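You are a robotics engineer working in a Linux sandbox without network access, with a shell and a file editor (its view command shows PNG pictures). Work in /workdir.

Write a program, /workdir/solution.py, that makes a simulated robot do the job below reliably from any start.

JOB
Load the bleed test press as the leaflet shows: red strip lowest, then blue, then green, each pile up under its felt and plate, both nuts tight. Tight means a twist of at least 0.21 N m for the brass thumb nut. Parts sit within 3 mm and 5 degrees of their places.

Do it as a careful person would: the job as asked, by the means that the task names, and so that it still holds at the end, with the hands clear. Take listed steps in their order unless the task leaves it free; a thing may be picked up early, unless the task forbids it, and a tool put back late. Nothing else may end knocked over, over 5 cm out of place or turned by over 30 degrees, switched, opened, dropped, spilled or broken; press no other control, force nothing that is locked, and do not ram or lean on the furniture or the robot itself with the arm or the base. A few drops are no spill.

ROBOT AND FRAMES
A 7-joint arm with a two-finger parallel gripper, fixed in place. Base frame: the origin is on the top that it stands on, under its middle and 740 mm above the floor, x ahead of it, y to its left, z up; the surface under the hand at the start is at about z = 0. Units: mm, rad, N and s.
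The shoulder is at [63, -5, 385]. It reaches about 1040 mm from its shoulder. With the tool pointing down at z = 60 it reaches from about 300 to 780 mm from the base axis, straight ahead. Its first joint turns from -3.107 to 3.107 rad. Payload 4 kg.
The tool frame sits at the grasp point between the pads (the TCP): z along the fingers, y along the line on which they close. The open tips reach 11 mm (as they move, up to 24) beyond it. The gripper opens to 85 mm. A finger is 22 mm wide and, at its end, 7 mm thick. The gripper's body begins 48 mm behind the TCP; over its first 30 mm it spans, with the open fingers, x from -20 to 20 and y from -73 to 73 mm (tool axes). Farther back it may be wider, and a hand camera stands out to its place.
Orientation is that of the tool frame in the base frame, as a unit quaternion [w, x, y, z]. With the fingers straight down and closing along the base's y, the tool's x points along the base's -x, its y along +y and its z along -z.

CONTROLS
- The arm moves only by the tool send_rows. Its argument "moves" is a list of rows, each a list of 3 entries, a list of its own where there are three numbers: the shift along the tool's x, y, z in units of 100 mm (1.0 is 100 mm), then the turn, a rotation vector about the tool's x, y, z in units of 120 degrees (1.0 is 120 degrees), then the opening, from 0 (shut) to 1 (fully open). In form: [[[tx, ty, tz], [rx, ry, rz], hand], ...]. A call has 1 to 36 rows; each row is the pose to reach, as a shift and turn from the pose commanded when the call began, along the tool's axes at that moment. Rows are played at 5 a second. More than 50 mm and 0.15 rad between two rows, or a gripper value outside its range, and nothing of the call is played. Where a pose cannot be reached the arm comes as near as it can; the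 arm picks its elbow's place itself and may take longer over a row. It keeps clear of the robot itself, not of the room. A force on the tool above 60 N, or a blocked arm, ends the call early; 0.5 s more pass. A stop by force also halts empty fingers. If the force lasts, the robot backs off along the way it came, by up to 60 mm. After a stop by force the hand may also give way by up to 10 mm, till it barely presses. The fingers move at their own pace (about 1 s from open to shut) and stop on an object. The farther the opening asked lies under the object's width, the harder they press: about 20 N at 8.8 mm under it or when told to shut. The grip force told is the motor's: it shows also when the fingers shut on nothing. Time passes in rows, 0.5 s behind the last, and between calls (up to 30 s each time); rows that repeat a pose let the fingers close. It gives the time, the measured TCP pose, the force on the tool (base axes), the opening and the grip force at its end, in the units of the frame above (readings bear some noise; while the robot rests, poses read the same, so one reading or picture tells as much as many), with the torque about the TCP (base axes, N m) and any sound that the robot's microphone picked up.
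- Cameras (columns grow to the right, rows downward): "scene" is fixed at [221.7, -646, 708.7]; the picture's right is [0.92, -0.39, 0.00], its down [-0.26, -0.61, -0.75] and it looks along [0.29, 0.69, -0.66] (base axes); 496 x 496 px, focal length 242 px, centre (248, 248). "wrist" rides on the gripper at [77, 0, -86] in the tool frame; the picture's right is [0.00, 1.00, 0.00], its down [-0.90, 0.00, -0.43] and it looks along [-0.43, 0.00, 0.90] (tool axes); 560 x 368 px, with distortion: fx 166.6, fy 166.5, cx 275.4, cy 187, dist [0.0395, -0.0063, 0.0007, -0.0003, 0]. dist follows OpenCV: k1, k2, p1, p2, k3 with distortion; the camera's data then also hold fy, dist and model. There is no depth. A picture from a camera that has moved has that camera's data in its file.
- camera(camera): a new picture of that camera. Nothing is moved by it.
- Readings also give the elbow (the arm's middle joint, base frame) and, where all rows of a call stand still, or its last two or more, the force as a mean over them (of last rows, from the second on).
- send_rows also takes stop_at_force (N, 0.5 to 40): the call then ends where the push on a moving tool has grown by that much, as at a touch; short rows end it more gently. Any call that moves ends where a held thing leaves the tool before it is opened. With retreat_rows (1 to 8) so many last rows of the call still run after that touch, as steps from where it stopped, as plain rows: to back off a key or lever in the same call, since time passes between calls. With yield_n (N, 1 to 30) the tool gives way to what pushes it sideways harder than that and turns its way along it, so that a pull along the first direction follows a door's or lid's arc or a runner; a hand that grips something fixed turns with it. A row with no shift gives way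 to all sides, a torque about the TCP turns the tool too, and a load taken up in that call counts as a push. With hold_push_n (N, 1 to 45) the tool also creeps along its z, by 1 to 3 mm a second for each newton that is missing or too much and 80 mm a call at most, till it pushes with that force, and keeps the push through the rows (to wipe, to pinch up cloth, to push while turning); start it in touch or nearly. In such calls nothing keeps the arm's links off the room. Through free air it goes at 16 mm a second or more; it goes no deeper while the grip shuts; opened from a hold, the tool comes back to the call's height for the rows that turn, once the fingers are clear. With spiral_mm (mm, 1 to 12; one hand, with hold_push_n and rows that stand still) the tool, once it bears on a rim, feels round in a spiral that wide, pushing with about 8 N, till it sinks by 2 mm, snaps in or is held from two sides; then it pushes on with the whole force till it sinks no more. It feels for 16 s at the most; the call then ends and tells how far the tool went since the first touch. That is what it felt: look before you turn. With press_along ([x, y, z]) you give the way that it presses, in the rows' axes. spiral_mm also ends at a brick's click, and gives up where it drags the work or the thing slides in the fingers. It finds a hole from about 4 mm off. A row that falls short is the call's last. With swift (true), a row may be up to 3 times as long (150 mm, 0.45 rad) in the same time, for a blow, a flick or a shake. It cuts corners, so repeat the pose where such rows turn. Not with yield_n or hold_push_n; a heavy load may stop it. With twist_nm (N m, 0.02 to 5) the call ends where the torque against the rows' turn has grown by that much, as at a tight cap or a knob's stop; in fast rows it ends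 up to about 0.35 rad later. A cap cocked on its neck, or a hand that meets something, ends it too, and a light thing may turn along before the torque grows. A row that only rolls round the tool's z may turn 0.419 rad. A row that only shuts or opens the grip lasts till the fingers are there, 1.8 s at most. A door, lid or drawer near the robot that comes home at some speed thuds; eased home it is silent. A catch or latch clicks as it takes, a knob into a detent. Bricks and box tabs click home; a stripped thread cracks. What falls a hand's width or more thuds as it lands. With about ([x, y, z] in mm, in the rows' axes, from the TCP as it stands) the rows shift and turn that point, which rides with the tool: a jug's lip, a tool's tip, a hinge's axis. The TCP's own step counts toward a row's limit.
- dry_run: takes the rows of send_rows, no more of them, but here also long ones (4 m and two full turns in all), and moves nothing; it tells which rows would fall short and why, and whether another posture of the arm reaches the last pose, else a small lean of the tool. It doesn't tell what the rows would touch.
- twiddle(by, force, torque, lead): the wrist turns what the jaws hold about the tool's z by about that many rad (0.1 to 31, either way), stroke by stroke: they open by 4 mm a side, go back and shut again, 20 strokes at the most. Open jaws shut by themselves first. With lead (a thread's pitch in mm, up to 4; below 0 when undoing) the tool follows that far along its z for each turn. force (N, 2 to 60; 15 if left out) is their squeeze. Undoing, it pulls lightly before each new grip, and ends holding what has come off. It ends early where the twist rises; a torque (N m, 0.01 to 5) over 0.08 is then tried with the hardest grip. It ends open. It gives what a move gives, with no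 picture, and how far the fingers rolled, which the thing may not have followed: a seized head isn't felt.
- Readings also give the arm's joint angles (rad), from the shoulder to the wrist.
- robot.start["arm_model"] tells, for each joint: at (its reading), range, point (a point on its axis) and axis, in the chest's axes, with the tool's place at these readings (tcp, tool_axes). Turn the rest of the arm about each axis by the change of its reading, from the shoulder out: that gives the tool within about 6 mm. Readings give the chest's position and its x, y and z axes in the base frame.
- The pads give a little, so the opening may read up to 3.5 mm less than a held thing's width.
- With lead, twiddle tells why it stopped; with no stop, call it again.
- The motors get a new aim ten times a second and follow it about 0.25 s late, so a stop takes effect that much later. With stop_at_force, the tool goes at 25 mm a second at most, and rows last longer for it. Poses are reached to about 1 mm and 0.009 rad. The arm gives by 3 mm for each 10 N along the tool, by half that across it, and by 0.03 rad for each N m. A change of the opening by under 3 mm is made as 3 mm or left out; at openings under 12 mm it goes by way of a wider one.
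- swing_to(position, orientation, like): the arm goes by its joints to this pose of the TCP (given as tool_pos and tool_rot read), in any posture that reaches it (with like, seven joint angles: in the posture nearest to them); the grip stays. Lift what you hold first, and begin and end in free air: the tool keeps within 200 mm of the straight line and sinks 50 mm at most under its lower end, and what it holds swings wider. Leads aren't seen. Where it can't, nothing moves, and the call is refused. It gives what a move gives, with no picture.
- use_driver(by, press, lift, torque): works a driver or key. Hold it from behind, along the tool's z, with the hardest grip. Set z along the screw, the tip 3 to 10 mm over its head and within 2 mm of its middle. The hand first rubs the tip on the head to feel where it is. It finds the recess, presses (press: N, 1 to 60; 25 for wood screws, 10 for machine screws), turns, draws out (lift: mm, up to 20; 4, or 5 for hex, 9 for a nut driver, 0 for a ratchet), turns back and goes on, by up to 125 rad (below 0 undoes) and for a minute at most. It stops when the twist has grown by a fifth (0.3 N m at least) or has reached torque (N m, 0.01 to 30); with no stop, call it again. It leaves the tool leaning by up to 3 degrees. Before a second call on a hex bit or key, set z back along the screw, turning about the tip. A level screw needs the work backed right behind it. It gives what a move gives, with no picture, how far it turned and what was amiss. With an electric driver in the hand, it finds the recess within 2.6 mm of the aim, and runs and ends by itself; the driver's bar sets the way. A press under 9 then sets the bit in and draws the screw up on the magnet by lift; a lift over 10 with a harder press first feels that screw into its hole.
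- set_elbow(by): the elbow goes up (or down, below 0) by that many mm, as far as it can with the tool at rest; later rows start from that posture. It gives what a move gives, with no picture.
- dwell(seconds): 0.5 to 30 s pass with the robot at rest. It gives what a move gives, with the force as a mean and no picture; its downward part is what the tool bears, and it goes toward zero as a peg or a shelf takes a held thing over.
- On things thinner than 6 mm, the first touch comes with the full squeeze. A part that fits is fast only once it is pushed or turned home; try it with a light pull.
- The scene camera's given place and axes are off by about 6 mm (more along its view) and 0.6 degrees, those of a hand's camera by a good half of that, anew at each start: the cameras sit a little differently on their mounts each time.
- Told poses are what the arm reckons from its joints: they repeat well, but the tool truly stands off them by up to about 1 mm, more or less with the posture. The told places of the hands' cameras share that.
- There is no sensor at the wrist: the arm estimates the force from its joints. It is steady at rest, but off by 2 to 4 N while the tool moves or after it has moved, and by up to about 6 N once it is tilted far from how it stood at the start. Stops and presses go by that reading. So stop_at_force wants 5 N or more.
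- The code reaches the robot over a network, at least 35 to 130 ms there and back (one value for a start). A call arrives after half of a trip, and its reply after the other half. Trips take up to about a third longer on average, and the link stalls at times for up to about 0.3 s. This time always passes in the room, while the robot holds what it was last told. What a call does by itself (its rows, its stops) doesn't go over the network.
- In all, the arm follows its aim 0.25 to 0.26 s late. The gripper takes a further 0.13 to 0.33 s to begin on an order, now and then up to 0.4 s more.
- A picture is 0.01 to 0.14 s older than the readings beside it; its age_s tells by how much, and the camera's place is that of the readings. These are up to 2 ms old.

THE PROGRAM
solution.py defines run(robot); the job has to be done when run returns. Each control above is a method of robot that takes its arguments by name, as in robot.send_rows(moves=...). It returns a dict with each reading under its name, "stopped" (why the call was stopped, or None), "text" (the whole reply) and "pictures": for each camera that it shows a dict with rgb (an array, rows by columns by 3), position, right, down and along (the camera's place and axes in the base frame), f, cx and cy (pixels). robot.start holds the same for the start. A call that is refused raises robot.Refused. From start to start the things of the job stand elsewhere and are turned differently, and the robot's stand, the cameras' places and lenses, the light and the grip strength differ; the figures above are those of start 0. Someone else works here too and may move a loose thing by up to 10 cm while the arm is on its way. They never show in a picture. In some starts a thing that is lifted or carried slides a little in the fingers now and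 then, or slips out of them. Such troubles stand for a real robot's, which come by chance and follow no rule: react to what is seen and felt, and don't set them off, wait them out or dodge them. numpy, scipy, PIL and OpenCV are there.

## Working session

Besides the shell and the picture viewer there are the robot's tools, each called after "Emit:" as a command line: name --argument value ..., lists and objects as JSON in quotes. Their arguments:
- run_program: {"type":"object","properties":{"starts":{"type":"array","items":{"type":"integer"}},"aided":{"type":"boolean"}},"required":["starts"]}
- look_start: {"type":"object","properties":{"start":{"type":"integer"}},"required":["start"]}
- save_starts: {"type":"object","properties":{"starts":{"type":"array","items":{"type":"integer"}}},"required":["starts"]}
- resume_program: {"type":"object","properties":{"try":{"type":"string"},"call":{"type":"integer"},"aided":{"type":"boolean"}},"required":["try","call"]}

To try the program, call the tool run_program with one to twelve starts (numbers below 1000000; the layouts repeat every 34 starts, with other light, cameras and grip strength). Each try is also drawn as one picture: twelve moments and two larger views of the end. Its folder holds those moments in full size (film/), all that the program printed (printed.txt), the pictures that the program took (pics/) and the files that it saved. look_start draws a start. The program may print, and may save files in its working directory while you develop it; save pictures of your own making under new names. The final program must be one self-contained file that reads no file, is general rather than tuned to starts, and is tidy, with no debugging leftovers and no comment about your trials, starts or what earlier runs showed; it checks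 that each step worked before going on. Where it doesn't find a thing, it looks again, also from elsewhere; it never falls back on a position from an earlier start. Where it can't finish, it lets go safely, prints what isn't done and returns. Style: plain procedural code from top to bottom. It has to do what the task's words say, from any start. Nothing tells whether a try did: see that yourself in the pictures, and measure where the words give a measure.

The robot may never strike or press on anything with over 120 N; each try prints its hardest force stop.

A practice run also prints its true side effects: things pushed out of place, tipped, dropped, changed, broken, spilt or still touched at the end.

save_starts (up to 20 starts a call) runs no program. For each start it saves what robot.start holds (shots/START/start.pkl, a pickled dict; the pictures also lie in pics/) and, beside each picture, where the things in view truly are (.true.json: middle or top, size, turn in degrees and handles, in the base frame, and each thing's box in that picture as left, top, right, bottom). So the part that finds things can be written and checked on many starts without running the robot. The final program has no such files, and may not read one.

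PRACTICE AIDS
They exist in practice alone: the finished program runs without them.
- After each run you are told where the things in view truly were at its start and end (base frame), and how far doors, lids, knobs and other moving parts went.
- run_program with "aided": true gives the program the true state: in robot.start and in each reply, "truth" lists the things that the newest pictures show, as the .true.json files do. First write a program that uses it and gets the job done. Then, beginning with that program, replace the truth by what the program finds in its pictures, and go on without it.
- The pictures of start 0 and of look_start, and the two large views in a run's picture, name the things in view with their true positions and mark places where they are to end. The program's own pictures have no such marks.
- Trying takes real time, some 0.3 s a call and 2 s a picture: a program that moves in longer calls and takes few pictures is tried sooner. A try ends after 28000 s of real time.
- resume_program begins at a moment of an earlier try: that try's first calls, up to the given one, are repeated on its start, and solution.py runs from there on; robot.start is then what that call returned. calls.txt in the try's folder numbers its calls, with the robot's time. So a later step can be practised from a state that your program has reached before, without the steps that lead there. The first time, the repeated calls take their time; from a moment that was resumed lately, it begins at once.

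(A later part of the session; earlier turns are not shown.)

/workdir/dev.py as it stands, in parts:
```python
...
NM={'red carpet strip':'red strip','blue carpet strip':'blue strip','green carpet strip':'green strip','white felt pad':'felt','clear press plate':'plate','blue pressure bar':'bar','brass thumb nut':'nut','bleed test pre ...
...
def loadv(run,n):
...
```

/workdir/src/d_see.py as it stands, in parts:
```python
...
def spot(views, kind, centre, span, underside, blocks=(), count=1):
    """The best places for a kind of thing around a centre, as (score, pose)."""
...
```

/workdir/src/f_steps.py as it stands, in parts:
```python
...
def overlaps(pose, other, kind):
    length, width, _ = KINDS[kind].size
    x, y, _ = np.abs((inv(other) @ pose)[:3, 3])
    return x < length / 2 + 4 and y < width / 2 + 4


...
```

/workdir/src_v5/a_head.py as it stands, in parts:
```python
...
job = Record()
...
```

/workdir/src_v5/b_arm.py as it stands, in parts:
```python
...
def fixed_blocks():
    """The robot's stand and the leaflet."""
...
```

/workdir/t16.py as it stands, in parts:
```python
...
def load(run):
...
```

```bash
cd /workdir && sed -n 1,290p src/f_steps.py
```

```text
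# ---------------------------------------------------------------- taking stock

def upright(point, height, swivel=0.0):
    """The tool pointing down over a point, its camera turned by swivel from straight away from the arm."""
    away = point[:2] - job.arm.points[0][:2]
    return shift(*point[:2], height) @ turn(z=np.arctan2(away[1], away[0]) + swivel) @ DOWN


def look_round(point, height):
    """Views with the camera on four sides of a point, from as near to it as the hand gets."""
    views = []
    for swivel in np.array([2.2, 0.75, -0.75, -2.2]) * (1 if job.joints[6] > 0 else -1):
        if any(travel(upright(point + part * (job.centre - point), height, swivel)) for part in (0, 0.2, 0.4, 0.6)):
            views.append(look())
    return views


def look_about():
    """Views from high over the table, beyond both ends of the press and on its free side."""
    points = [(job.press @ shift(x, y * away_from_leaflet()))[:3, 3] for x, y in ((-220, 30), (0, 180), (220, 30))]
    points.sort(key=lambda point: np.linalg.norm(point - job.tool[:3, 3]))
    rise(220)
    return [look() for point in points if any(travel(upright(point + part * (job.centre - point), 300)) for part in (0, 0.25, 0.5))]


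def find_work_area(views):
    """The point between the specimens and the plates; where they don't show, one near the hand."""
    spots = [spot(views, kind, job.tool[:3, 3], 600, KINDS[kind].rest, fixed_blocks())[0] for kind in ("green strip", "plate")]
    if min(score for score, _ in spots) < 0.25 or apart(spots[0][1], spots[1][1]) > 750:
        return job.tool[:3, 3] * 0.9
    return (spots[0][1][:3, 3] + spots[1][1][:3, 3]) / 2


def seat_camera(views):
    """Fit the hand camera's seat on the open fingers. Give a view, in the tool frame, in which only they are dark."""
    bright = np.sort([view.rgb for view in views], 0)[-2]
    fingers = Record(**{**vars(views[0]), "rgb": bright, "pose": np.eye(4), "opening": None})
    pose = best_outline([fingers], "fingers", np.eye(4), (4, 4, 7, 0, 0, 0))
    seen = fit([fingers], "fingers", pose, (3, 3, 3, 0, 0, 0.3))
    if seen.share > 0.7:
        job.eye = inv(seen.pose) @ job.eye
    return fingers


def find_press():
    """Find the press and the leaflet, and fit the hand camera's seat on the press. Give the views taken."""
    start = job.robot.start["pictures"]
    views = [as_view(start["scene"], False), as_view(start["wrist"], True)]
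    set_jaws(85)
    for _ in range(4):
        rise(320)
        job.centre = find_work_area(views)
        high = look_round(job.centre, 320)
        fingers = seat_camera(high) if len(high) > 1 else None
        for score, pose in spot(high, "press", job.centre, 260, 0, fixed_blocks(), 2) if fingers else ():
            rough = fit(high, "press", pose, (5, 5, 0, 0, 0, 3))
            if score > 0.35 and rough.share > 0.3:
                job.press, job.centre, eye = rough.pose, rough.pose[:3, 3], job.eye
                low = look_round(job.centre, 150)
                exact = fit(high + low, "press", job.press, (5, 5, 0, 0, 0, 3), (), (4, 3, 2, 1.5), fingers)
                if exact.share > 0.7:
                    job.press = exact.pose
                    job.leaflet = find_leaflet(high + low)
                    return high + low
                job.press, job.eye = None, eye
                break
        views = high + [look("scene")]
    raise RuntimeError("the press was not found")


def overlaps(pose, other, kind):
    length, width, _ = KINDS[kind].size
    x, y, _ = np.abs((inv(other) @ pose)[:3, 3])
    return x < length / 2 + 4 and y < width / 2 + 4


def take_stock(views):
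    """Note where the parts are laid out, and the boards under them."""
    wanted = STACK + ["nut", "nut"]
    for kind in sorted(set(wanted)):
        count = wanted.count(kind)
        for score, pose in spot(views, kind, job.centre, 470, KINDS[kind].rest, fixed_blocks(), count + 3):
            taken = overlaps(pose, job.press, "press") or any(overlaps(pose, part.pose, part.kind) for part in job.parts)
            if score > 0.42 and not taken and count:
                job.parts.append(Record(kind=kind, pose=pose))
                count -= 1
    job.boards = [block(part.pose, KINDS[part.kind].size[0], KINDS[part.kind].size[1] + 20, -RAILS, BOARD - RAILS)
                  for part in job.parts if KINDS[part.kind].rest]


# ---------------------------------------------------------------- looking again

def see_press(views, pose, hidden=()):
    stack = [block(pose, 142, 56, 19, job.level)] * (job.stacked > 2) + [block(pose, 92, 42, 19, job.level)] * (job.stacked > 0)
    return fit(views, "press", pose, (3, 3, 0, 0, 0, 2), stack + list(hidden))


def follow_press(view, hidden=()):
    """Follow the press, should it have shifted a little; tell whether the view shows it."""
    seen = see_press([view], job.press, hidden)
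    if seen.share > 0.5 and apart(seen.pose, job.press) + 60 * abs(yaw_of(inv(job.press) @ seen.pose)) > 1.8:
        job.press = seen.pose
    return seen.share > 0.4


def survey_press():
    """Measure the press anew from all sides, wherever it has been moved to. Give the views taken."""
    rise(175)
    set_jaws(85)
    for _ in range(3):
        views = look_round(job.centre, 175)
        seen = see_press(views, job.press)
        if seen.share > 0.6:
            job.press, job.centre = seen.pose, seen.pose[:3, 3]
            return views
        views += look_round(job.centre, 300)
        fits = [see_press(views, facing_like("press", pose, job.press)) for _, pose in spot(views, "press", job.centre, 160, 0, (), 3)]
        job.press = max(fits + [seen], key=lambda seen: seen.share).pose
        job.centre = job.press[:3, 3]
    raise RuntimeError("the press was lost from sight")


def see_part(views, kind, pose, spread):
    """Fit a part that lies within a spread of a pose."""
    spread, blocks = np.multiply(spread, [1, 1, 1, 1, 1, kind != "nut"]), post_blocks() * (kind != "nut")
    return fit(views, kind, best_outline(views, kind, pose, spread, blocks), np.minimum(spread, 3), blocks)


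def is_known(kind, pose):
    """Whether a part at this pose would be another of its kind, loose or put in before."""
    others = [part.pose for part in job.parts if part.kind == kind]
    if kind == "nut":
        return any(apart(pose, other) < 16 for other in others + [job.press @ shift(x) for x in job.nutted])
    buried = apart(pose, job.press) < 12 and pose[2, 3] < job.level - 4
    return buried or any(apart(pose, other) < 12 and abs(pose[2, 3] - other[2, 3]) < 3.5 for other in others)


def search_nut(views, point):
    """The pose of a stray nut near a point, or None. A look from close by helps to tell which way up it lies."""
    spots = [found for z in range(-12, 96, 3) for found in spot(views, "nut", point, 130, z, fixed_blocks(), 3)]
    spots = [(score, pose) for score, pose in spots if pose[2, 3] < 25 or overlaps(pose, job.press, "press")]
    score, pose = max(spots, key=lambda found: found[0] * (not is_known("nut", found[1])))
    if score < 0.35 or is_known("nut", pose):
        return None
    head = pose[:3, 3] + [0, 0, KINDS["nut"].size[2]]
    views = [view for view in views if in_sight(view, head[None], fixed_blocks())[0]]
    plan = plan_tip(shift(*head) @ shift(z=-NUT_RESTS[0]), 0, 0, False)
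    set_jaws(KINDS["nut"].width + 16)
    if plan.cost < np.inf and travel(plan.path[0], plan.joints):
        views += [look()] * 2 if move(*plan.path[1:3]) else []
        move(*plan.path[1::-1])
    pose = fit_nut(views, head)
    return None if is_known("nut", pose) else pose


def search_near(views, kind, point):
    """The pose of a stray part that lies near a point, flat or leaning, or None."""
    if kind == "nut":
        return search_nut(views, point)
    undersides = {0, 9, 18, 27} | ({job.level, job.level + 8} if np.linalg.norm(point[:2] - job.centre[:2]) < 200 else set())
    spots = [pose for z in undersides for score, pose in spot(views, kind, point, 130, z, fixed_blocks(), 3) if score > 0.15]
    fits = [see_part(views, kind, pose, (3, 3, 4, 8, 6, 3)) for pose in spots]
    fits = [seen for seen in fits if seen.merit > 0.35 and seen.pose[2, 3] > -3 and not is_known(kind, seen.pose)]
    if not fits:
        return None
    leaning = max(fits, key=lambda seen: seen.merit)
    bed = min((0, BOARD, RAILS, job.level), key=lambda z: abs(z - leaning.pose[2, 3]))
    flat = see_part(views, kind, shift(*leaning.pose[:2, 3], bed) @ turn(z=yaw_of(leaning.pose)), (2, 2, 0, 0, 0, 2))
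    return flat.pose if flat.merit > max(leaning.merit - 0.15, 0.35) else leaning.pose


def search_widely(kind):
    """Look over the whole table for a stray part, and closely at the likeliest places."""
    views = look_round(job.centre, 320) + look_about() + [look("scene")]
    spots = [found for z in (0, 17) for found in spot(views, kind, job.centre, 470, z, fixed_blocks(), 6)]
    tried = [part.pose for part in job.parts]
    for score, pose in sorted(spots, key=lambda found: -found[0]):
        if score > 0.15 and all(apart(pose, other) > 20 for other in tried) and len(tried) < len(job.parts) + 4:
            tried.append(pose)
            found = search_near(look_round(pose[:3, 3], 175), kind, pose[:3, 3])
            if found is not None:
                return found
    raise RuntimeError(f"a {kind} was not found")


def find_again(part, views):
    """Find a part that isn't where it was meant to be, beginning where it was last known and with views of the press."""
    point = part.pose[:3, 3]
    found = search_near(views if apart(part.pose, job.press) < 40 else look_round(point, 175), part.kind, point)
    part.pose = found if found is not None else search_widely(part.kind)


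def at_seat(kind, pose, seat, within=2.1):
    off = six_of(inv(job.press @ seat) @ facing_like(kind, pose, job.press)) / DEGREES
    if KINDS[kind].holes:
        return np.hypot(*off[:2]) < 2.5 and abs(off[2]) < 4 and np.hypot(*off[3:5]) < 6
    return np.hypot(*off[:2]) < within and abs(off[2]) < 3 and np.linalg.norm(off[3:]) < within + 1.5


def see_top(views, within):
    """The part that was put in last, with whether it is seen to lie straight or to have strayed; the posts hold a plate."""
    kind = STACK[job.stacked - 1]
    if KINDS[kind].holes:
        return Record(straight=False, strayed=False)
    seat = shift(z=job.level - KINDS[kind].size[2])
    seen = see_part(views, kind, job.press @ seat, (4, 4, 0, 0, 0, 4))
    straight = seen.merit > 0.5 and at_seat(kind, seen.pose, seat, within)
    return Record(kind=kind, pose=seen.pose, straight=straight, strayed=not straight and not 0.2 < seen.merit <= 0.5)


# ---------------------------------------------------------------- picking up

def locate(part, spread):
    """Measure where a part lies under the hand; tell whether it is there."""
    seen = see_part([look()], part.kind, part.pose, (spread, spread, 0, 0, 0, 3))
    if seen.merit > 0.3:
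        part.pose = seen.pose
    return seen.merit > 0.3


def holding(part):
    """Whether the fingers still hold the part, whose pose is noted as long as they do and where they lose it."""
    part.pose = job.tool @ inv(part.grasp)
    return abs(job.opening - KINDS[part.kind].width) < 4


def pick_up(part, seat):
    """Take up a part so that it can go to its seat in the press; tell whether that worked."""
    set_jaws(KINDS[part.kind].width + 16)
    plan = plan_move(part, seat)
    if plan.cost == np.inf:
        drag_free(part)
        return False
    if not travel(plan.path[0], plan.joints) or not locate(part, 5):
        return False
    plan = plan_move(part, seat)
    if plan.cost == np.inf or not travel(plan.path[0], plan.joints):
        return False
    if not (move(*plan.path[1:3]) and locate(part, 2)):
        move(*plan.path[1::-1])
        return False
    return take(part, part.pose @ plan.facing, plan)


def take(part, pose, plan):
    """From just over a part at a pose, shut the fingers on it and lift it; tell whether that worked."""
    spec, path = KINDS[part.kind], pick_path(pose, plan.grasp, plan.sidestep)
    settle(path[2], 0.6)
    # The tips move forward as the jaws shut, so the open ones first feel whether there is room for that.
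    growth = shift(z=tip_reach(spec.width) - tip_reach(job.opening) + 0.8)
    if not feel_to(path[3] @ growth, 2, 7):
        path[3] = path[3] @ shift(z=min((inv(path[3] @ growth) @ job.tool)[2, 3], 0))
    settle(path[3], 0.8)
    part.grasp = centred(inv(pose) @ job.tool)
    if tip_height(part.kind, part.grasp) < spec.size[2] + 16 * (part.kind == "bar") - 1.8:
        set_jaws(spec.width - 10 if spec.width > 20 else 0)
        if holding(part):
            part.home = part.home if part.home is not None else part.pose
            job.held = part
            return (move(*path[2::-1], step=20) or move(path[0])) and holding(part)
        set_jaws(spec.width + 16)
    move(*path[2::-1])
    return False


def measure_hold(view, part):
    """Note the grasp that the picture shows: a part may have stayed, sunk or tipped in the fingers, but not risen."""
    kind, pose, firm = part.kind, job.tool @ inv(part.grasp), (0.6, 0.4, 2, 1, 1.5, 0.4)
    stayed = fit([view], kind, pose, firm)
    sunk = fit([view], kind, best_outline([view], kind, shift(z=-2) @ pose, (0, 0, 3, 1, 1.5, 0)), firm)
    tipped = fit([view], kind, best_outline([view], kind, shift(z=-2) @ pose, (5, 0, 4, 3, 6, 0)), (3, 0.4, 3, 3, 4, 0.4))
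    best = 0.35
    for seen, doubt in ((stayed, 0), (sunk, 0), (tipped, 0.18)):
        if seen.share - doubt > best and seen.pose[2, 3] < pose[2, 3] + 2.5:
            best, part.grasp = seen.share - doubt, centred(inv(seen.pose) @ job.tool)


def set_down(part, plan):
    """Lay the held part down as planned, or else on the table under the hand."""
    path, job.held = plan.path, None
    if plan.cost == np.inf or not travel(path[0], plan.joints, load_balls(part.kind, part.grasp)):
        path = pick_path(shift(*part.pose[:2, 3]) @ turn(z=yaw_of(part.pose)), part.grasp, 0)
    if holding(part) and feel_to(path[1], 5, 8) and move(path[2]):
        feel_to(shift(z=0.5) @ path[3], 2, 6)
    holding(part)
    set_jaws(KINDS[part.kind].width + 12)
    move(*[pose for pose in path[2::-1] if pose[2, 3] > job.tool[2, 3] - 1] or [job.tool])


def let_go():
```

```bash
cd /workdir && sed -n 290,540p src/f_steps.py; cat src/z_debug.py; cat dev.py; cat x3.py
```

```text
def let_go():
    """Lay a part that is still held back where it came from, and lift the hand."""
    part, job.held = job.held, None
    if part is not None and holding(part):
        rise(TRAVEL_Z + 10)
        set_down(part, plan_pick(Record(kind=part.kind, pose=part.home), part.grasp))
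    rise()


def drag_free(part):
    """Press the shut fingers on a part that they can't get round, and draw it out into the open."""
    plan = plan_drag(part)
    set_jaws(0)
    if plan.cost < np.inf and travel(plan.path[0], plan.joints) and feel_to(plan.path[1], 5, 8):
        move(shift(z=-14) @ plan.path[1], step=1.5, stop_at_force=5)
        move(plan.way @ job.tool, step=2.5, hold_push_n=8)
        part.pose = plan.way @ part.pose


def tip_up(nut):
    """Carry a fallen nut to a free spot, and tip it towards upright by up to a quarter turn where the hand has room to lean."""
    axis = nut.pose[:3, 2]
    tilt = min(NUT_RESTS, key=lambda tilt: abs(np.radians(tilt) - np.arccos(axis[2])))
    lying = shift(*nut.pose[:3, 3] + NUT_RESTS[0] * axis) @ shift(z=-NUT_RESTS[tilt]) @ turn(z=np.arctan2(axis[1], axis[0]))
    set_jaws(KINDS["nut"].width + 16)
    for by, aslant in product((min(tilt, 90), 0), (0, 0.45, -0.45)):
        plan = plan_tip(lying @ turn(z=aslant), tilt, by, tilt < 180)
        if plan.cost < np.inf:
            if travel(plan.path[0], plan.joints) and move(*plan.path[1:3]) and take(nut, lying @ turn(z=aslant) @ plan.facing, plan):
                nut.grasp = shift(z=NUT_RESTS[tilt - by]) @ turn(y=np.radians(-by)) @ shift(z=-NUT_RESTS[tilt]) @ nut.grasp
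                set_down(nut, plan_free_spot(nut.grasp, tilt - by))
            return


# ---------------------------------------------------------------- putting in

def work_down(part, place, height, step, aside):
    """Lower a held part over its place to a height, trying a little to each side where it catches on the posts.

    Give the place over which it got there, or None.
    """
    for x, y in ((0, 0), (1, 0), (-1, 0), (0, 1), (0, -1)):
        tried = place @ shift(x * aside, y * aside)
        over = tried @ shift(z=height - place[2, 3]) @ part.grasp
        if x or y:
            move(shift(z=3) @ job.tool)
            settle(shift(z=job.tool[2, 3] - over[2, 3]) @ over, 0.2)
        if feel_to(over, step, 6):
            return tried
        if not holding(part):
            break
    return None


def lower_onto_posts(part, place):
    """Thread a held part's holes over the posts and lower it to its place; tell whether it got there."""
    above = shift(z=POST_TOP + 8 - place[2, 3]) @ place @ part.grasp
    move(above, step=10)
    settle(above, 0.2)
    place = work_down(part, place, POST_TOP - 7, 1, 1.6)
    if place is not None and part.kind != "nut":
        place = work_down(part, place, place[2, 3] + 7, 3, 1.0)
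    if place is not None:
        move(shift(z=-2 if part.kind == "nut" else 0.5) @ place @ part.grasp, step=1.1, stop_at_force=6.5)
    return place is not None


def lower_between_posts(part, place):
    """Lower a held strip or felt till it, or the finger tips, are just over its bed; tell whether it got there."""
    lowest = shift(z=0.8 - min(tip_height(part.kind, part.grasp), 0)) @ place @ part.grasp
    move(shift(z=POST_TOP + 10 - place[2, 3]) @ place @ part.grasp)
    if not feel_to(shift(z=7) @ lowest, 5, 8):
        return False
    settle(shift(z=7) @ lowest)
    move(lowest, step=1, stop_at_force=7)
    return True


def put_in(part, seat):
    """Bring the held part to its seat in the press and let go; tell whether that worked."""
    kind = part.kind
    for _ in range(5):
        plan, planned = plan_place(kind, seat, part.grasp), part.grasp
        if plan.cost == np.inf or not travel(plan.path[0], plan.joints, load_balls(kind, planned)) or not holding(part):
            return False
        view = look()
        measure_hold(view, part)
        shown = follow_press(view, [part_block(kind, job.tool @ inv(part.grasp), 3)])
        top = see_top([view], 4.5 if shown else 3)
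        if not (part.checked or top.straight or shown and not top.strayed):
            part.checked = True
            return False
        if abs(six_of(inv(planned) @ part.grasp)[4]) > np.radians(4):
            continue
        place = job.press @ plan.seat
        above = place_path(place, part.grasp)[1]
        if not move(above):
            return False
        there = lower_onto_posts(part, place) if KINDS[kind].holes else lower_between_posts(part, place)
        if not holding(part):
            return False
        if there:
            job.held = None
            set_jaws(KINDS[kind].width + 12)
        move(shift(z=above[2, 3] - job.tool[2, 3]) @ job.tool, step=30 if there else 8)
        if there:
            return True
    return False


def lies_right(part, seat):
    """Look whether a strip or felt has come to lie on its seat; the posts see to that for the other parts."""
    if KINDS[part.kind].holes:
        return True
    seen = see_part([look()], part.kind, job.press @ seat, (3, 3, 0, 0, 0, 3))
    return seen.merit > 0.35 and at_seat(part.kind, seen.pose, seat)


def choose(kind, seat):
    """Of the parts of a kind, the one that is easiest to take."""
    parts = [part for part in job.parts if part.kind == kind]
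    if not parts:
        return Record(kind=kind, pose=search_widely(kind))
    part = min(parts, key=lambda part: plan_move(part, seat).cost) if parts[1:] else parts[0]
    job.parts = [other for other in job.parts if other is not part]
    return part


def bring(part, seat):
    """Get a part to its seat in the press, finding it again whenever it has been moved or has slipped away."""
    part.home, part.checked = None, False
    for _ in range(12):
        if part.kind == "nut" and part.pose[2, 2] < 0.9:
            tip_up(part)
        elif pick_up(part, seat) and put_in(part, seat) and lies_right(part, seat):
            return
        let_go()
        views = survey_press()
        find_again(part, views)
        if at_seat(part.kind, part.pose, seat):
            return
        if apart(part.pose, job.press) < 90:
            part.checked = False
            continue
        top = see_top(views, 2.4)
        if top.strayed:
            job.stacked, job.level = job.stacked - 1, job.level - KINDS[top.kind].size[2]
            stack(top)
    raise RuntimeError(f"a {part.kind} could not be put in")


def stack(part):
    bring(part, shift(z=job.level))
    job.stacked, job.level = job.stacked + 1, job.level + KINDS[part.kind].size[2]


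# ---------------------------------------------------------------- the nuts

def nut_hold(x):
    """The tool's pose around the nut on a post, in the press's frame. A stroke from there keeps the fingers clear of the bar's rib."""
    side = facing_like("press", job.press, upright((job.press @ shift(x))[:3, 3], 0))
    return shift(x, 0, job.level + 6.5 + tip_reach(28)) @ inv(job.press) @ side @ turn(z=STROKE / 2) @ DOWN


def roll(angle, lead=0.0, wait=0):
    """Roll the tool about its own axis, following a thread's lead, after so many rows at rest."""
    angles = np.r_[np.zeros(wait), np.linspace(0, angle, int(abs(angle) / 0.3) + 2)[1:]]
    play([np.array([0, 0, lead * angle / (2 * np.pi), 0, 0, angle]) for angle in angles])


def grip_nut(x):
    """Shut the fingers on the nut on a post. Unless they are around it already, look first where the press stands."""
    hold = job.nutted[x]
    for attempt in range(4):
        if attempt:
            survey_press()
        if distance(job.tool, job.press @ hold) > 3:
            rise()
            set_jaws(38)
            seen = travel(job.press @ shift(z=40) @ hold) and (follow_press(look()) or attempt > 0)
            if not (seen and feel_to(job.press @ hold, 4, 8)):
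                continue
        settle(job.press @ hold, 0.8)
        set_jaws(0)
        if abs(job.opening - KINDS["nut"].width) < 4 and distance(job.tool, job.press @ hold) < 3:
            return
        set_jaws(38)
    raise RuntimeError("a nut could not be gripped on its post")


def run_down(x):
    """Turn a nut down its post, stroke by stroke, till it is close over the bar."""
    for _ in range(int(THREAD / PITCH * 2 * np.pi / STROKE)):
        grip_nut(x)
        roll(STROKE, PITCH)
        job.jaws = 38
        roll(-STROKE, wait=2)


def tighten(x, twist):
    """Give a nut a few strokes with a hard grip; tell whether it has come to stand a twist."""
    for _ in range(3):
        grip_nut(x)
        reply = job.robot.twiddle(by=1.0, force=20, torque=twist, lead=PITCH)
        note(reply)
        job.jaws = 38
        move(job.press @ job.nutted[x])
        if "torque asked" in (reply["stopped"] or ""):
            return True
    return False


def fasten_nuts():
    """Put both nuts on, run them down and tighten them by turns, so that the bar stays level."""
    posts = (POST_X, -POST_X)
    for x in posts:
        seat = shift(x, 0, job.level + THREAD)
        bring(choose("nut", seat), seat)
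        job.nutted[x] = nut_hold(x)
    for x in posts:
        run_down(x)
    for twist, rounds in TWISTS:
        tight = any(all([tighten(x, twist) for x in posts]) for _ in range(rounds))
    if not tight:
        raise RuntimeError("the nuts did not come tight")


# ---------------------------------------------------------------- the job

def run(robot):
    job.robot, job.arm = robot, read_arm_model(robot.start)
    note(robot.start)
    job.eye = inv(job.tool) @ seat_of(robot.start["pictures"]["wrist"])
    job.press = job.leaflet = job.held = None
    job.parts, job.boards, job.nutted = [], [], {}
    job.stacked, job.level = 0, KINDS["press"].size[2]
    try:
        take_stock(find_press() + look_about())
        for kind in STACK:
            stack(choose(kind, shift(z=job.level)))
        fasten_nuts()
        print("The press is loaded and both nuts are tight.")
    except (RuntimeError, robot.Refused) as trouble:
        let_go()
        print(f"Not done: {', '.join(STACK[job.stacked:] + ['tightening the nuts'])}. Reason: {trouble}.")
    rise(220)
# ======================= DEBUG (development builds only)
import pickle, time, inspect, traceback
np.set_printoptions(precision=1, suppress=True, linewidth=200)
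DBG = Record(views=[], t=0, truth=[], reply=None, events=[], log=open('log.txt', 'w'), rng=None)
NM = {'red carpet strip': 'red strip', 'blue carpet strip': 'blue strip', 'green carpet strip': 'green strip', 'white felt pad': 'felt', 'clear press plate': 'plate', 'blue pressure bar': 'bar', 'brass thumb nut': 'nut', 'bleed test press': 'press'}
def fp(p): return '(%.1f %.1f %.1f y%.1f t%.1f)' % (*p[:3, 3], np.degrees(yaw_of(p)), np.degrees(np.arccos(min(1, abs(p[2, 2])))) if p is job.tool else np.degrees(np.arccos(np.clip(p[2, 2], -1, 1))))
def near(kind, pose):
    if kind not in KINDS: return ''
    c = (pose @ shift(z=KINDS[kind].size[2] / 2))[:3, 3]
    T = [t for t in DBG.truth if NM.get(t['name']) == kind]
    if not T: return ''
    t = min(T, key=lambda t: np.linalg.norm(t['centre'] - c))
    d = pose[:3, :3].T @ (c - t['centre'])
    return 'err[%.1f %.1f z%.1f y%.1f] tilt %s' % (d[0], d[1], c[2] - t['centre'][2] + {'bar': 8, 'press': 46}.get(kind, 0), 0 if kind == 'nut' else np.degrees(wrap(yaw_of(pose) - np.radians(t['yaw']), np.pi)), t['tilt'])
def say(*a): print('%6.1f' % DBG.t, *a, flush=True, file=DBG.log)
def by(n=2): return inspect.stack()[n].function
_note = note
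def note(reply):
    DBG.t = reply['t']; DBG.reply = reply; r = _note(reply)
    if reply['stopped'] and 'torque asked' not in reply['stopped'] or 'out of reach' in reply['text']: say('  STOP', str(reply['stopped'])[:60], fp(job.tool), 'F', reply['ft_force'], 'T', reply['ft_torque'][2], 'op', reply['opening'], 'REACH' * ('out of reach' in reply['text']), [f.function for f in inspect.stack()[3:5]])
    if 'fingers rolled' in reply['text']: say('  TW', reply['text'].split('fingers rolled')[-1][:22].replace('\n', ' '), 'ASKED' * ('torque asked' in (reply['stopped'] or '')), 'th %.0f' % np.degrees(wrap(yaw_of(job.press) - yaw_of(job.tool), np.pi)))
    for k in reply:
        if 'sound' in k or 'heard' in k: say('  SOUND', reply[k])
    return r
def look(camera='wrist'):
    r = job.robot.camera(camera=camera); pic = r['pictures'][camera]; DBG.truth = r.get('truth', [])
    rec = dict(pic=pic, opening=job.opening if camera == 'wrist' else None, tool=job.tool, truth=DBG.truth, t=DBG.t, by=[f.function for f in inspect.stack()[1:7]], job={k: v for k, v in vars(job).items() if k != 'robot'})
    rec['pic'] = dict(pic, rgb=cv2.imencode('.png', pic['rgb'])[1])
    pickle.dump(rec, open('v%03d.pkl' % len(DBG.views), 'wb')); DBG.views.append(1)
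    v = as_view(pic, camera == 'wrist'); v.n = len(DBG.views) - 1
    return v
_fit = fit
def fit(views, kind, pose, *a, **k):
    r = _fit(views, kind, pose, *a, **k)
    who = [f.function for f in inspect.stack()[1:4] if f.function not in ('see_part', 'see_press', '<listcomp>')][0]
    if who not in ('search_near', 'see_stray', '<genexpr>') or r.merit > 0.5: say('  fit', who, kind, 'v', getattr(views[-1], 'n', '?'), fp(r.pose), 's%.2f m%.2f' % (r.share, r.merit), near(kind, r.pose))
    return r
def wrapf(name, report):
    f = globals()[name]
    def g(*a, **k):
        r = f(*a, **k); report(r, *a, **k); return r
    globals()[name] = g
wrapf('spot', lambda r, views, kind, centre, span, *a: span > 200 and say('  spot', kind, ' '.join('%.2f(%d,%d)' % (s, *p[:2, 3]) for s, p in r)))
wrapf('plan_move', lambda r, part, seat: say('PLAN', part.kind, 'NONE' if r.cost == np.inf else 'cost %.0f lean %.0f along %.0f side %d' % (r.cost, np.degrees(np.arcsin(-r.grasp[0, 2])), (r.grasp @ shift(z=22))[0, 3], r.sidestep), fp(part.pose)))
wrapf('travel', lambda r, pose, joints=None, *a: (not r or joints is not None and np.abs(joints - job.joints).max() > 0.15) and say('  TRAVEL', r, fp(pose), 'want', joints, 'got', job.joints))
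wrapf('measure_hold', lambda r, view, part: say('  hold', fp(job.tool @ inv(part.grasp)), near(part.kind, job.tool @ inv(part.grasp)), 'tip %.1f op %.1f' % (tip_height(part.kind, part.grasp), job.opening)))
wrapf('find_leaflet', lambda r, views: say('  leaflet', fp(r @ shift(y=96)), [(t['centre'], t['yaw']) for t in DBG.truth if t['name'] == 'leaflet'], 'eye', job.eye[:3, 3]))
wrapf('tighten', lambda r, x, tw: say('NUT', x, tw, r, 'q', job.joints, nut_truth(x) if DBG.truth else ''))
wrapf('work_down', lambda r, part, place, h, *a: (r is None or apart(r, place) > 0.1) and say('WORK', h, None if r is None else (inv(place) @ r)[:2, 3]))
wrapf('pick_up', lambda r, part, seat: say('PICK', part.kind, r, 'op', job.opening, 'grip', DBG.reply['grip_force'], 'tip %.1f' % tip_height(part.kind, part.grasp) if r else ''))
wrapf('put_in', lambda r, part, seat: say('PUT', part.kind, r))
wrapf('lies_right', lambda r, part, seat: r or say('ASKEW', part.kind))
wrapf('find_again', lambda r, part, views: (say('FOUND', part.kind, fp(part.pose), near(part.kind, part.pose)), DBG.events.append('%s@%d' % (part.kind, DBG.t))))
wrapf('survey_press', lambda r: say('SURVEY', fp(job.press), near('press', job.press)))
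wrapf('see_top', lambda r, views, w: r.strayed and say('TOP ASKEW', fp(r.pose)))
def nut_truth(x):
    look(); p = (job.press @ shift(x))[:2, 3]
    return [(t['centre'][2], t['yaw']) for t in DBG.truth if 'nut' in t['name'] and np.linalg.norm(t['centre'][:2] - p) < 9], [t['yaw'] for t in DBG.truth if t['name'] == 'bleed test press']
def nut_report(r, views, point):
    if r is None: return say('NUTSEARCH none')
    T = sorted([t for t in DBG.truth if 'nut' in t['name']], key=lambda t: np.linalg.norm(t['centre'] - r[:3, 3]))
    say('NUTSEARCH', (r @ shift(z=8))[:3, 3], 'tilt %.0f az %.0f' % (np.degrees(np.arccos(r[2, 2])), np.degrees(np.arctan2(r[1, 2], r[0, 2]))), 'TRUE', [(t['centre'], t['tilt']) for t in T[:1]], 'v', len(DBG.views) - 1)
wrapf('search_nut', nut_report)
wrapf('plan_drag', lambda r, part: say('DRAGPLAN', part.kind, 'cost %.0f' % r.cost, r.way[:2, 3], fp(r.path[1])))
wrapf('drag_free', lambda r, part: say('DRAGGED', fp(job.tool), DBG.reply['ft_force']))
wrapf('take', lambda r, part, pose, plan: by(3) == 'tip_up' and say('TAKE', r, 'op', job.opening, 'lean %.0f' % np.degrees(np.arcsin(-plan.grasp[0, 2])), 'off', (inv(plan.grasp) @ part.grasp)[:3, 3]))
wrapf('set_down', lambda r, part, plan: say('SETDOWN', part.kind, 'cost %.0f' % plan.cost, fp(part.pose), 'planned', fp(plan.path[3] @ inv(part.grasp))))
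_run = run
def run(robot):
    DBG.rng = np.random.default_rng(int(abs(robot.start['tool_pos'][0] * 10 + robot.start['pictures']['wrist']['rgb'].sum())))
    try:
        _run(robot)
    except Exception: print(traceback.format_exc()[-700:])
    print('t=%d' % DBG.t, *DBG.events)
import sys,time,os,glob,pickle
os.environ['OMP_NUM_THREADS']='1'
exec(''.join(open(f).read() for f in sorted(glob.glob('/workdir/src/[a-y]_*.py'))))
from kin0 import truth
np.set_printoptions(precision=2,suppress=True,linewidth=200)
NM={'red carpet strip':'red strip','blue carpet strip':'blue strip','green carpet strip':'green strip','white felt pad':'felt','clear press plate':'plate','blue pressure bar':'bar','brass thumb nut':'nut','bleed test press':'press'}
PT=lambda t:shift(*t['centre'][:2],t['foot_top_z'][0])@turn(z=np.radians(t['yaw']))
def rundir(run): return glob.glob(f'/workdir/runs/{run:03d}_*' if isinstance(run,int) else f'/workdir/runs/{run[0]:03d}_start{run[1]}')[0]
def loadv(run,n):
    r=pickle.load(open(rundir(run)+f'/v{n:03d}.pkl','rb'))
    if r['pic']['rgb'].ndim<3: r['pic']['rgb']=cv2.imdecode(r['pic']['rgb'],-1)
    for k,v in r['job'].items(): setattr(job,k,v)
    job.tool=r['tool']
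    if r['opening'] is not None: job.opening=r['opening']
    if np.linalg.norm(job.eye[:3,3])<40: job.eye=EYES.get(rundir(run),shift(76.8,0,-85.8)@turn(y=np.radians(-25.48))@turn(z=np.pi/2))
    v=as_view(r['pic'],r['opening'] is not None); v.raw=r['pic']['rgb'][...,:3]; v.truth=r['truth']; v.by=r['by']; v.t=r['t']; v.n=n
    return v
def crop(v,kind,pose,S=6,marks=True,pad=14,extra=None):
    L,W,H=KINDS[kind].size
    box=np.array([(x*L/2,y*W/2,z) for x in(-1,1) for y in (-1,1) for z in (0,H)])
    px=project(v,carry(pose,box)); lo=np.maximum(px.min(0)-pad,0).astype(int); hi=np.minimum(px.max(0)+pad,v.raw.shape[1::-1]).astype(int)
    im=cv2.resize(np.ascontiguousarray(v.raw[lo[1]:hi[1],lo[0]:hi[0]]),None,fx=S,fy=S,interpolation=cv2.INTER_CUBIC)
    if marks:
        pts=edges_in(v,kind,pose,()).points if extra is None else extra
        for p in project(v,carry(pose,pts)):
            cv2.circle(im,tuple(((p-lo+0.5)*S).astype(int)),1,(255,255,0),-1)
    cv2.putText(im,str(v.n),(2,12),0,0.45,(255,255,255),1)
    return im
def sheet(ims,out,cols=2):
    h=max(i.shape[0] for i in ims);w=max(i.shape[1] for i in ims)
    rows=-(-len(ims)//cols);M=np.zeros((rows*h,cols*w,3),np.uint8)
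    for k,i in enumerate(ims): M[k//cols*h:k//cols*h+i.shape[0],k%cols*w:k%cols*w+i.shape[1]]=i
    cv2.imwrite(out,M[...,::-1])
def tpose(v,kind,near=None):
    T=[t for t in v.truth if NM.get(t['name'])==kind]
    if near is not None: T.sort(key=lambda t:np.linalg.norm(np.array(t['centre'])-near[:3]))
    t=T[0]; return shift(*t['centre'][:2],t['centre'][2]-KINDS[kind].size[2]/2-{'bar':8,'press':46}.get(kind,0))@turn(z=np.radians(t['yaw']))
EYES=pickle.load(open('/workdir/eyes.pkl','rb')) if os.path.exists('/workdir/eyes.pkl') else {}

# ---- experiment: injected drops
P_DROP, KINDS_DROP = 0.55, ('red strip', 'blue strip', 'green strip', 'felt', 'plate', 'bar')
_put_in = put_in
def put_in(part, seat):
    if part.kind in KINDS_DROP and not getattr(part, 'dropped', False) and DBG.rng.random() < P_DROP:
        part.dropped = True
        plan = plan_place(part.kind, seat, part.grasp); load = load_balls(part.kind, part.grasp)
        phase, u = DBG.rng.choice(['swing', 'cross', 'cross', 'cross', 'down']), DBG.rng.random()
        if phase == 'swing':
            q = job.joints + u * (plan.joints - job.joints); p = forward(q[None])[0][0]
            p[2, 3] = max(p[2, 3], plan.path[0][2, 3]); travel(p, q, load)
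        else:
            travel(plan.path[0], plan.joints, load)
            if phase == 'cross': move(shift(*u * (plan.path[1][:3, 3] - plan.path[0][:3, 3])) @ plan.path[0])
            else:
                move(plan.path[1]); move(shift(z=-u * (18 if KINDS[part.kind].holes else 110 - job.level)) @ plan.path[1])
        if holding(part):
            jaws = job.jaws; set_jaws(KINDS[part.kind].width + 10); rise(); set_jaws(jaws); say('DROP', part.kind, phase, 'u %.2f' % u, fp(part.pose))
            DBG.events.append('[%s %s %.2f]' % (part.kind, phase, u))
        return False
    return _put_in(part, seat)
def fasten_nuts(): look_round(job.centre, 175)
```

```bash
cd /workdir && ls; cat t37.py t39.py t40.py; ls runs | tail -40 | tr '\n' ' '; cat rel.py drops.py
```

```text
build.sh
d0.npy
dev.py
devlib.py
drops.py
e1.py
e2.py
e3.py
eyes.pkl
hold.pkl
kin0.py
lay.py
m1.py
m2.py
mkres.py
mont.py
nuts.py
pics
rel.py
runs
shots
solution.py
src
src_v1
src_v2
src_v3
src_v4
src_v5
start0
strayfits.pkl
strays.pkl
sv.py
t1.py
t10.py
t11.py
t12.py
t13.py
t14.py
t15.py
t16.py
t17.py
t18.py
t19.py
t2.py
t20.py
t21.py
t22.py
t23.py
t24.py
t25.py
t26.py
t27.py
t28.py
t29.py
t3.py
t30.py
t31.py
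t32.py
t33.py
t34.py
t35.py
t36.py
t37.py
t38.py
t39.py
t4.py
t40.py
t5.py
t6.py
t7.py
t8.py
t9.py
tab.py
tplan.py
tr.py
vis0.py
x1.py
x2.py
x3.py
# collect stray-search cases: (run,start,views,kind,point,truth)
from dev import *
cases=[]
for d in sorted(glob.glob('runs/028_*')+glob.glob('runs/02[157]_*')+glob.glob('runs/029_*')):
    run,s=int(d[5:8]),int(d.split('start')[1])
    recs=[pickle.load(open(f,'rb')) for f in sorted(glob.glob(d+'/v*.pkl'))]
    groups=[];cur=[]
    for n,r in enumerate(recs):
        key=r['by'][1] if r['by'][0]=='look_round' else None
        if cur and (key!=cur[0][1] or len(cur)==4): groups.append(cur);cur=[]
        if key in('find_again','survey_press','search_widely'): cur.append((n,key))
    seen=set()
    for g in groups:
        ns=[n for n,_ in g]; r=recs[ns[-1]]; J=r['job']
        if r['tool'][2,3]>200 or len(ns)<3 or J['stacked']>=len(STACK): continue
        kind=STACK[J['stacked']]
        point=np.mean([recs[n]['tool'][:3,3] for n in ns],0)
        T={tuple(t['centre']):t for n in ns for t in recs[n]['truth'] if NM.get(t['name'])==kind}
        T=[t for t in T.values() if not any(p.kind==kind and np.hypot(*(p.pose[:2,3]-t['centre'][:2]))<15 for p in J['parts'])
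           and not (np.hypot(*(J['press'][:2,3]-t['centre'][:2]))<12 and t['centre'][2]<J['level']-1)]
        t=min(T,key=lambda t:np.hypot(*(point[:2]-t['centre'][:2]))) if T else None
        far=np.hypot(*(point[:2]-t['centre'][:2])) if t else 999
        key=(kind,J['stacked'],tuple(np.round(np.array(t['centre'])/4)) if t else None,tuple(np.round(point[:2]/60)))
        if key in seen: continue
        seen.add(key); cases.append(Record(run=(run,s),ns=ns,kind=kind,point=point,t=t,far=far))
pickle.dump(cases,open('strays.pkl','wb'))
import collections
print(collections.Counter((c.kind[-5:],c.far<130) for c in cases))
from dev import *
import multiprocessing as mp
cases=pickle.load(open('strays.pkl','rb'))
def work(c):
    vs=[loadv(c.run,n) for n in c.ns]; kind,point=c.kind,c.point
    undersides = {0, 9, 18, 27} | ({job.level, job.level + 8} if np.linalg.norm(point[:2] - job.centre[:2]) < 200 else set())
    spots = sorted([f for z in undersides for f in spot(vs, kind, point, 130, z, fixed_blocks(), 3) if f[0] > 0.15],key=lambda f:-f[0])[:10]
    out=[]
    T=[t for v in vs for t in v.truth if NM.get(t['name'])==kind]
    for sc,p in spots:
        f=see_part(vs,kind,p,(3,3,4,8,6,3))
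        if f.pose[2,3]<-3 or is_known(kind,f.pose): continue
        cen=(f.pose@shift(z=KINDS[kind].size[2]/2+8*(kind=='bar')))[:3,3]
        ok=any(np.linalg.norm(cen-t['centre'])<5 and abs(wrap(np.degrees(yaw_of(f.pose))-t['yaw'],180))<5 for t in T)
        nearby=any(np.linalg.norm(cen-t['centre'])<15 for t in T)
        out.append((sc,f.merit,f.share,ok,nearby,f.pose))
    return out
if __name__=='__main__':
    R=mp.Pool(2).map(work,cases); pickle.dump(R,open('strayfits.pkl','wb'))
from dev import *
cases=pickle.load(open('strays.pkl','rb')); R=pickle.load(open('strayfits.pkl','rb'))
for c,r in zip(cases,R):
    tr=max([(m,sc) for sc,m,sh,ok,nb,p in r if ok] or [(0,0)]); nb=max([(m,sc) for sc,m,sh,ok,nb,p in r if nb and not ok] or [(0,0)]); fa=max([(m,sc) for sc,m,sh,ok,nb,p in r if not nb] or [(0,0)])
    if c.far<130 and (tr[0]<0.65 or tr[1]<0.4 or nb[0]>tr[0]) or fa[0]>0.5: print(c.run,c.ns[0],c.kind,c.t and (c.t['centre'],c.t['tilt']),'far %d'%c.far,'true m%.2f s%.2f  near m%.2f s%.2f  false m%.2f s%.2f'%(*tr,*nb,*fa))
025_start0 025_start1 025_start11 025_start15 025_start16 025_start17 025_start19 025_start20 025_start21 025_start22 025_start3 025_start9 026_start11 026_start20 026_start23 026_start3 027_start1 027_start23 027_start24 027_start25 027_start26 027_start27 027_start28 027_start29 027_start30 027_start31 027_start32 027_start33 028_start34 028_start36 028_start38 028_start40 028_start42 028_start44 028_start46 028_start48 028_start50 028_start52 028_start54 028_start66 # rel.py RUN [starts]: in-press parts' true offsets from the press, at each change
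from dev import *
run=int(sys.argv[1]); starts=list(map(int,sys.argv[2:])) or sorted(int(d.split('start')[1]) for d in glob.glob(f'runs/{run:03d}_*'))
for s in starts:
    P=None; last={}; out=[]; P0=None
    for n in range(len(glob.glob(rundir((run,s))+'/v*.pkl'))):
        r=pickle.load(open(rundir((run,s))+f'/v{n:03d}.pkl','rb')); T=r['truth']
        pr=[t for t in T if t['name']=='bleed test press']
        if not pr: continue
        P=shift(*pr[0]['centre'][:2])@turn(z=np.radians(pr[0]['yaw']))
        if P0 is None: P0=P
        d=six_of(inv(P0)@P)/DEGREES
        if np.hypot(*d[:2])>2.1 or abs(d[5])>1.5: out.append('[v%d t%d PRESS %.0f %.0f y%.0f]'%(n,r['t'],d[0],d[1],d[5])); P0=P
        for t in T:
            k=NM.get(t['name'])
            if k and ('strip' in k or k=='felt'):
                o=(inv(P)@np.r_[t['centre'],1])[:3]
                if np.hypot(*o[:2])<40 and o[2]<90:
                    key=(k[:4],round((o[2]-20)/20)); y=wrap(t['yaw']-pr[0]['yaw'],180)
                    if key not in last or np.hypot(*(o[:2]-last[key][:2]))>1.5:
                        last[key]=o; out.append('%s%d v%d(%.0f %.0f y%.0f)%s'%(key[0],o[2],n,o[0],o[1],y,'!' if np.hypot(*o[:2])>2.4 else ''))
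    print(s,' '.join(out))
# drops.py RUN [starts]: what followed each injected drop
import sys,glob,re
run=int(sys.argv[1]); S=list(map(int,sys.argv[2:])) or sorted(int(d.split('start')[1]) for d in glob.glob(f'runs/{run:03d}_*'))
for s in S:
    out=[];cur=None
    for l in open(f'runs/{run:03d}_start{s}/log.txt'):
        w=l[6:].split()
        if not w: continue
        if w[0]=='DROP' or w[0]=='FOUND' and cur is None:
            if cur: out.append(cur)
            cur=['%d t%s %s'%(s,l[:4].strip(),' '.join(w[1:]).split('(')[0] if w[0]=='DROP' else 'real '+w[1])]
        if cur is None: continue
        if w[0]=='FOUND':
            m=re.search(r'\((\S+) (\S+) (\S+) y\S+ t(\S+)\)(?: err\[(\S+) (\S+) z(\S+) y(\S+)\] tilt (\d+))?',l); g=m.groups()
            bad=g[4] is None or max(abs(float(x)) for x in g[4:8])>4
            cur.append('WRONG' if bad else 'z%.0ft%.0f/%s'%(float(g[2]),float(g[3]),g[8]))
        if w[0]=='DRAGGED': cur.append('drag')
        if w[0]=='PICK' and 'False' in w and cur[-1]!='drag': cur.append('nopick')
        if w[0]=='PUT' and 'False' in w and len(cur)>1: cur.append('noput')
        if w[0]=='ASKEW': cur.append('askew')
        if w[0]=='TOP': cur.append('TOP')
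        if w[0]=='PUT' and 'True' in w: cur.append('OK'); out.append(cur); cur=None
    if cur: out.append(cur)
    for c in out: print(' '.join(c[:11]+['..']*(len(c)>12)+c[11:][-1:]))
```

```bash
cd /workdir && cat > t41.py <<'E'
from dev import *
import multiprocessing as mp
def work(d):
    run,s=int(d[5:8]),int(d.split('start')[1]); ns=[]
    for n in range(30):
        r=pickle.load(open(d+f'/v{n:03d}.pkl','rb'))
        if 'find_press' in r['by'] or 'look_about' in r['by']: ns.append(n)
        else: break
    vs=[loadv((run,s),n) for n in ns]; loadv((run,s),ns[-1]+1)
    T=[t for v in vs for t in v.truth if NM.get(t['name'])=='felt']
    out=[]
    for sc,p in spot(vs,'felt',job.centre,470,17,fixed_blocks(),6):
        ok=any(np.hypot(*(p[:2,3]-t['centre'][:2]))<6 for t in T)
        tk=overlaps(p,job.press,'press')
        out.append('%.2f%s'%(sc,'*' if ok else 'p' if tk else ''))
    return '%d %d %d %s'%(run,s,len(ns),' '.join(out))
if __name__=='__main__':
    D=sorted(glob.glob('runs/02[578]_*'))
    for l in mp.Pool(2).imap(work,D): print(l,flush=True)
E
time python3 t41.py
```

```text
25 0 11 0.91* 0.87* 0.85* 0.65p 0.54 0.38
25 1 11 0.91* 0.90* 0.90* 0.66p 0.35 0.32
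25 11 11 0.92* 0.90* 0.86* 0.78p 0.38 0.35
25 15 11 0.90* 0.88* 0.82* 0.79p 0.46 0.40
25 16 11 0.94* 0.94* 0.93* 0.77p 0.51 0.35
25 17 11 0.92* 0.92* 0.88* 0.77p 0.49 0.35
25 19 11 0.93* 0.92* 0.87* 0.66p 0.38 0.35
25 20 11 0.92* 0.88* 0.83* 0.73p 0.35 0.35
25 21 11 0.92* 0.92* 0.86* 0.75p 0.36 0.34
25 22 11 0.91* 0.91* 0.88* 0.77p 0.38 0.32
25 3 11 0.93* 0.92* 0.86* 0.74p 0.32 0.31
25 9 11 0.94* 0.93* 0.93* 0.76p 0.37 0.34
27 1 11 0.90* 0.90* 0.89* 0.66p 0.35 0.31
27 23 11 0.91* 0.91* 0.87* 0.70p 0.52 0.35
27 24 11 0.93* 0.92* 0.84* 0.65p 0.32 0.30
27 25 11 0.92* 0.91* 0.90* 0.72p 0.54 0.36
27 26 11 0.93* 0.92* 0.85* 0.69p 0.42 0.38
27 27 11 0.93* 0.86* 0.86* 0.72p 0.43 0.36
27 28 11 0.89* 0.88* 0.85* 0.66p 0.30 0.29
27 29 11 0.92* 0.91* 0.90* 0.67p 0.48 0.34
27 30 11 0.92* 0.92* 0.88* 0.78p 0.39 0.34
27 31 11 0.94* 0.94* 0.93* 0.75p 0.51 0.34
27 32 11 0.92* 0.92* 0.81* 0.66p 0.37 0.34
27 33 11 0.90* 0.85* 0.80* 0.71p 0.40 0.32
28 34 11 0.91* 0.86* 0.85* 0.75p 0.50 0.38
28 36 11 0.91* 0.85* 0.78* 0.73p 0.38 0.38
28 38 11 0.90* 0.90* 0.89* 0.71p 0.29 0.28
28 40 11 0.93* 0.92* 0.91* 0.75p 0.43 0.35
28 42 11 0.89* 0.88* 0.83* 0.73p 0.39 0.37
28 44 11 0.93* 0.92* 0.91* 0.67p 0.52 0.41
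28 46 11 0.89* 0.86* 0.86* 0.61p 0.36 0.34
28 48 11 0.91* 0.91* 0.89* 0.69p 0.44 0.34
28 50 11 0.93* 0.93* 0.92* 0.68p 0.53 0.34
28 52 11 0.93* 0.92* 0.90* 0.66p 0.33 0.32
28 54 11 0.92* 0.88* 0.85* 0.71p 0.35 0.34
28 66 11 0.93* 0.92* 0.91* 0.72p 0.38 0.30
real	0m31.050s
user	0m57.127s
sys	0m3.762s
```

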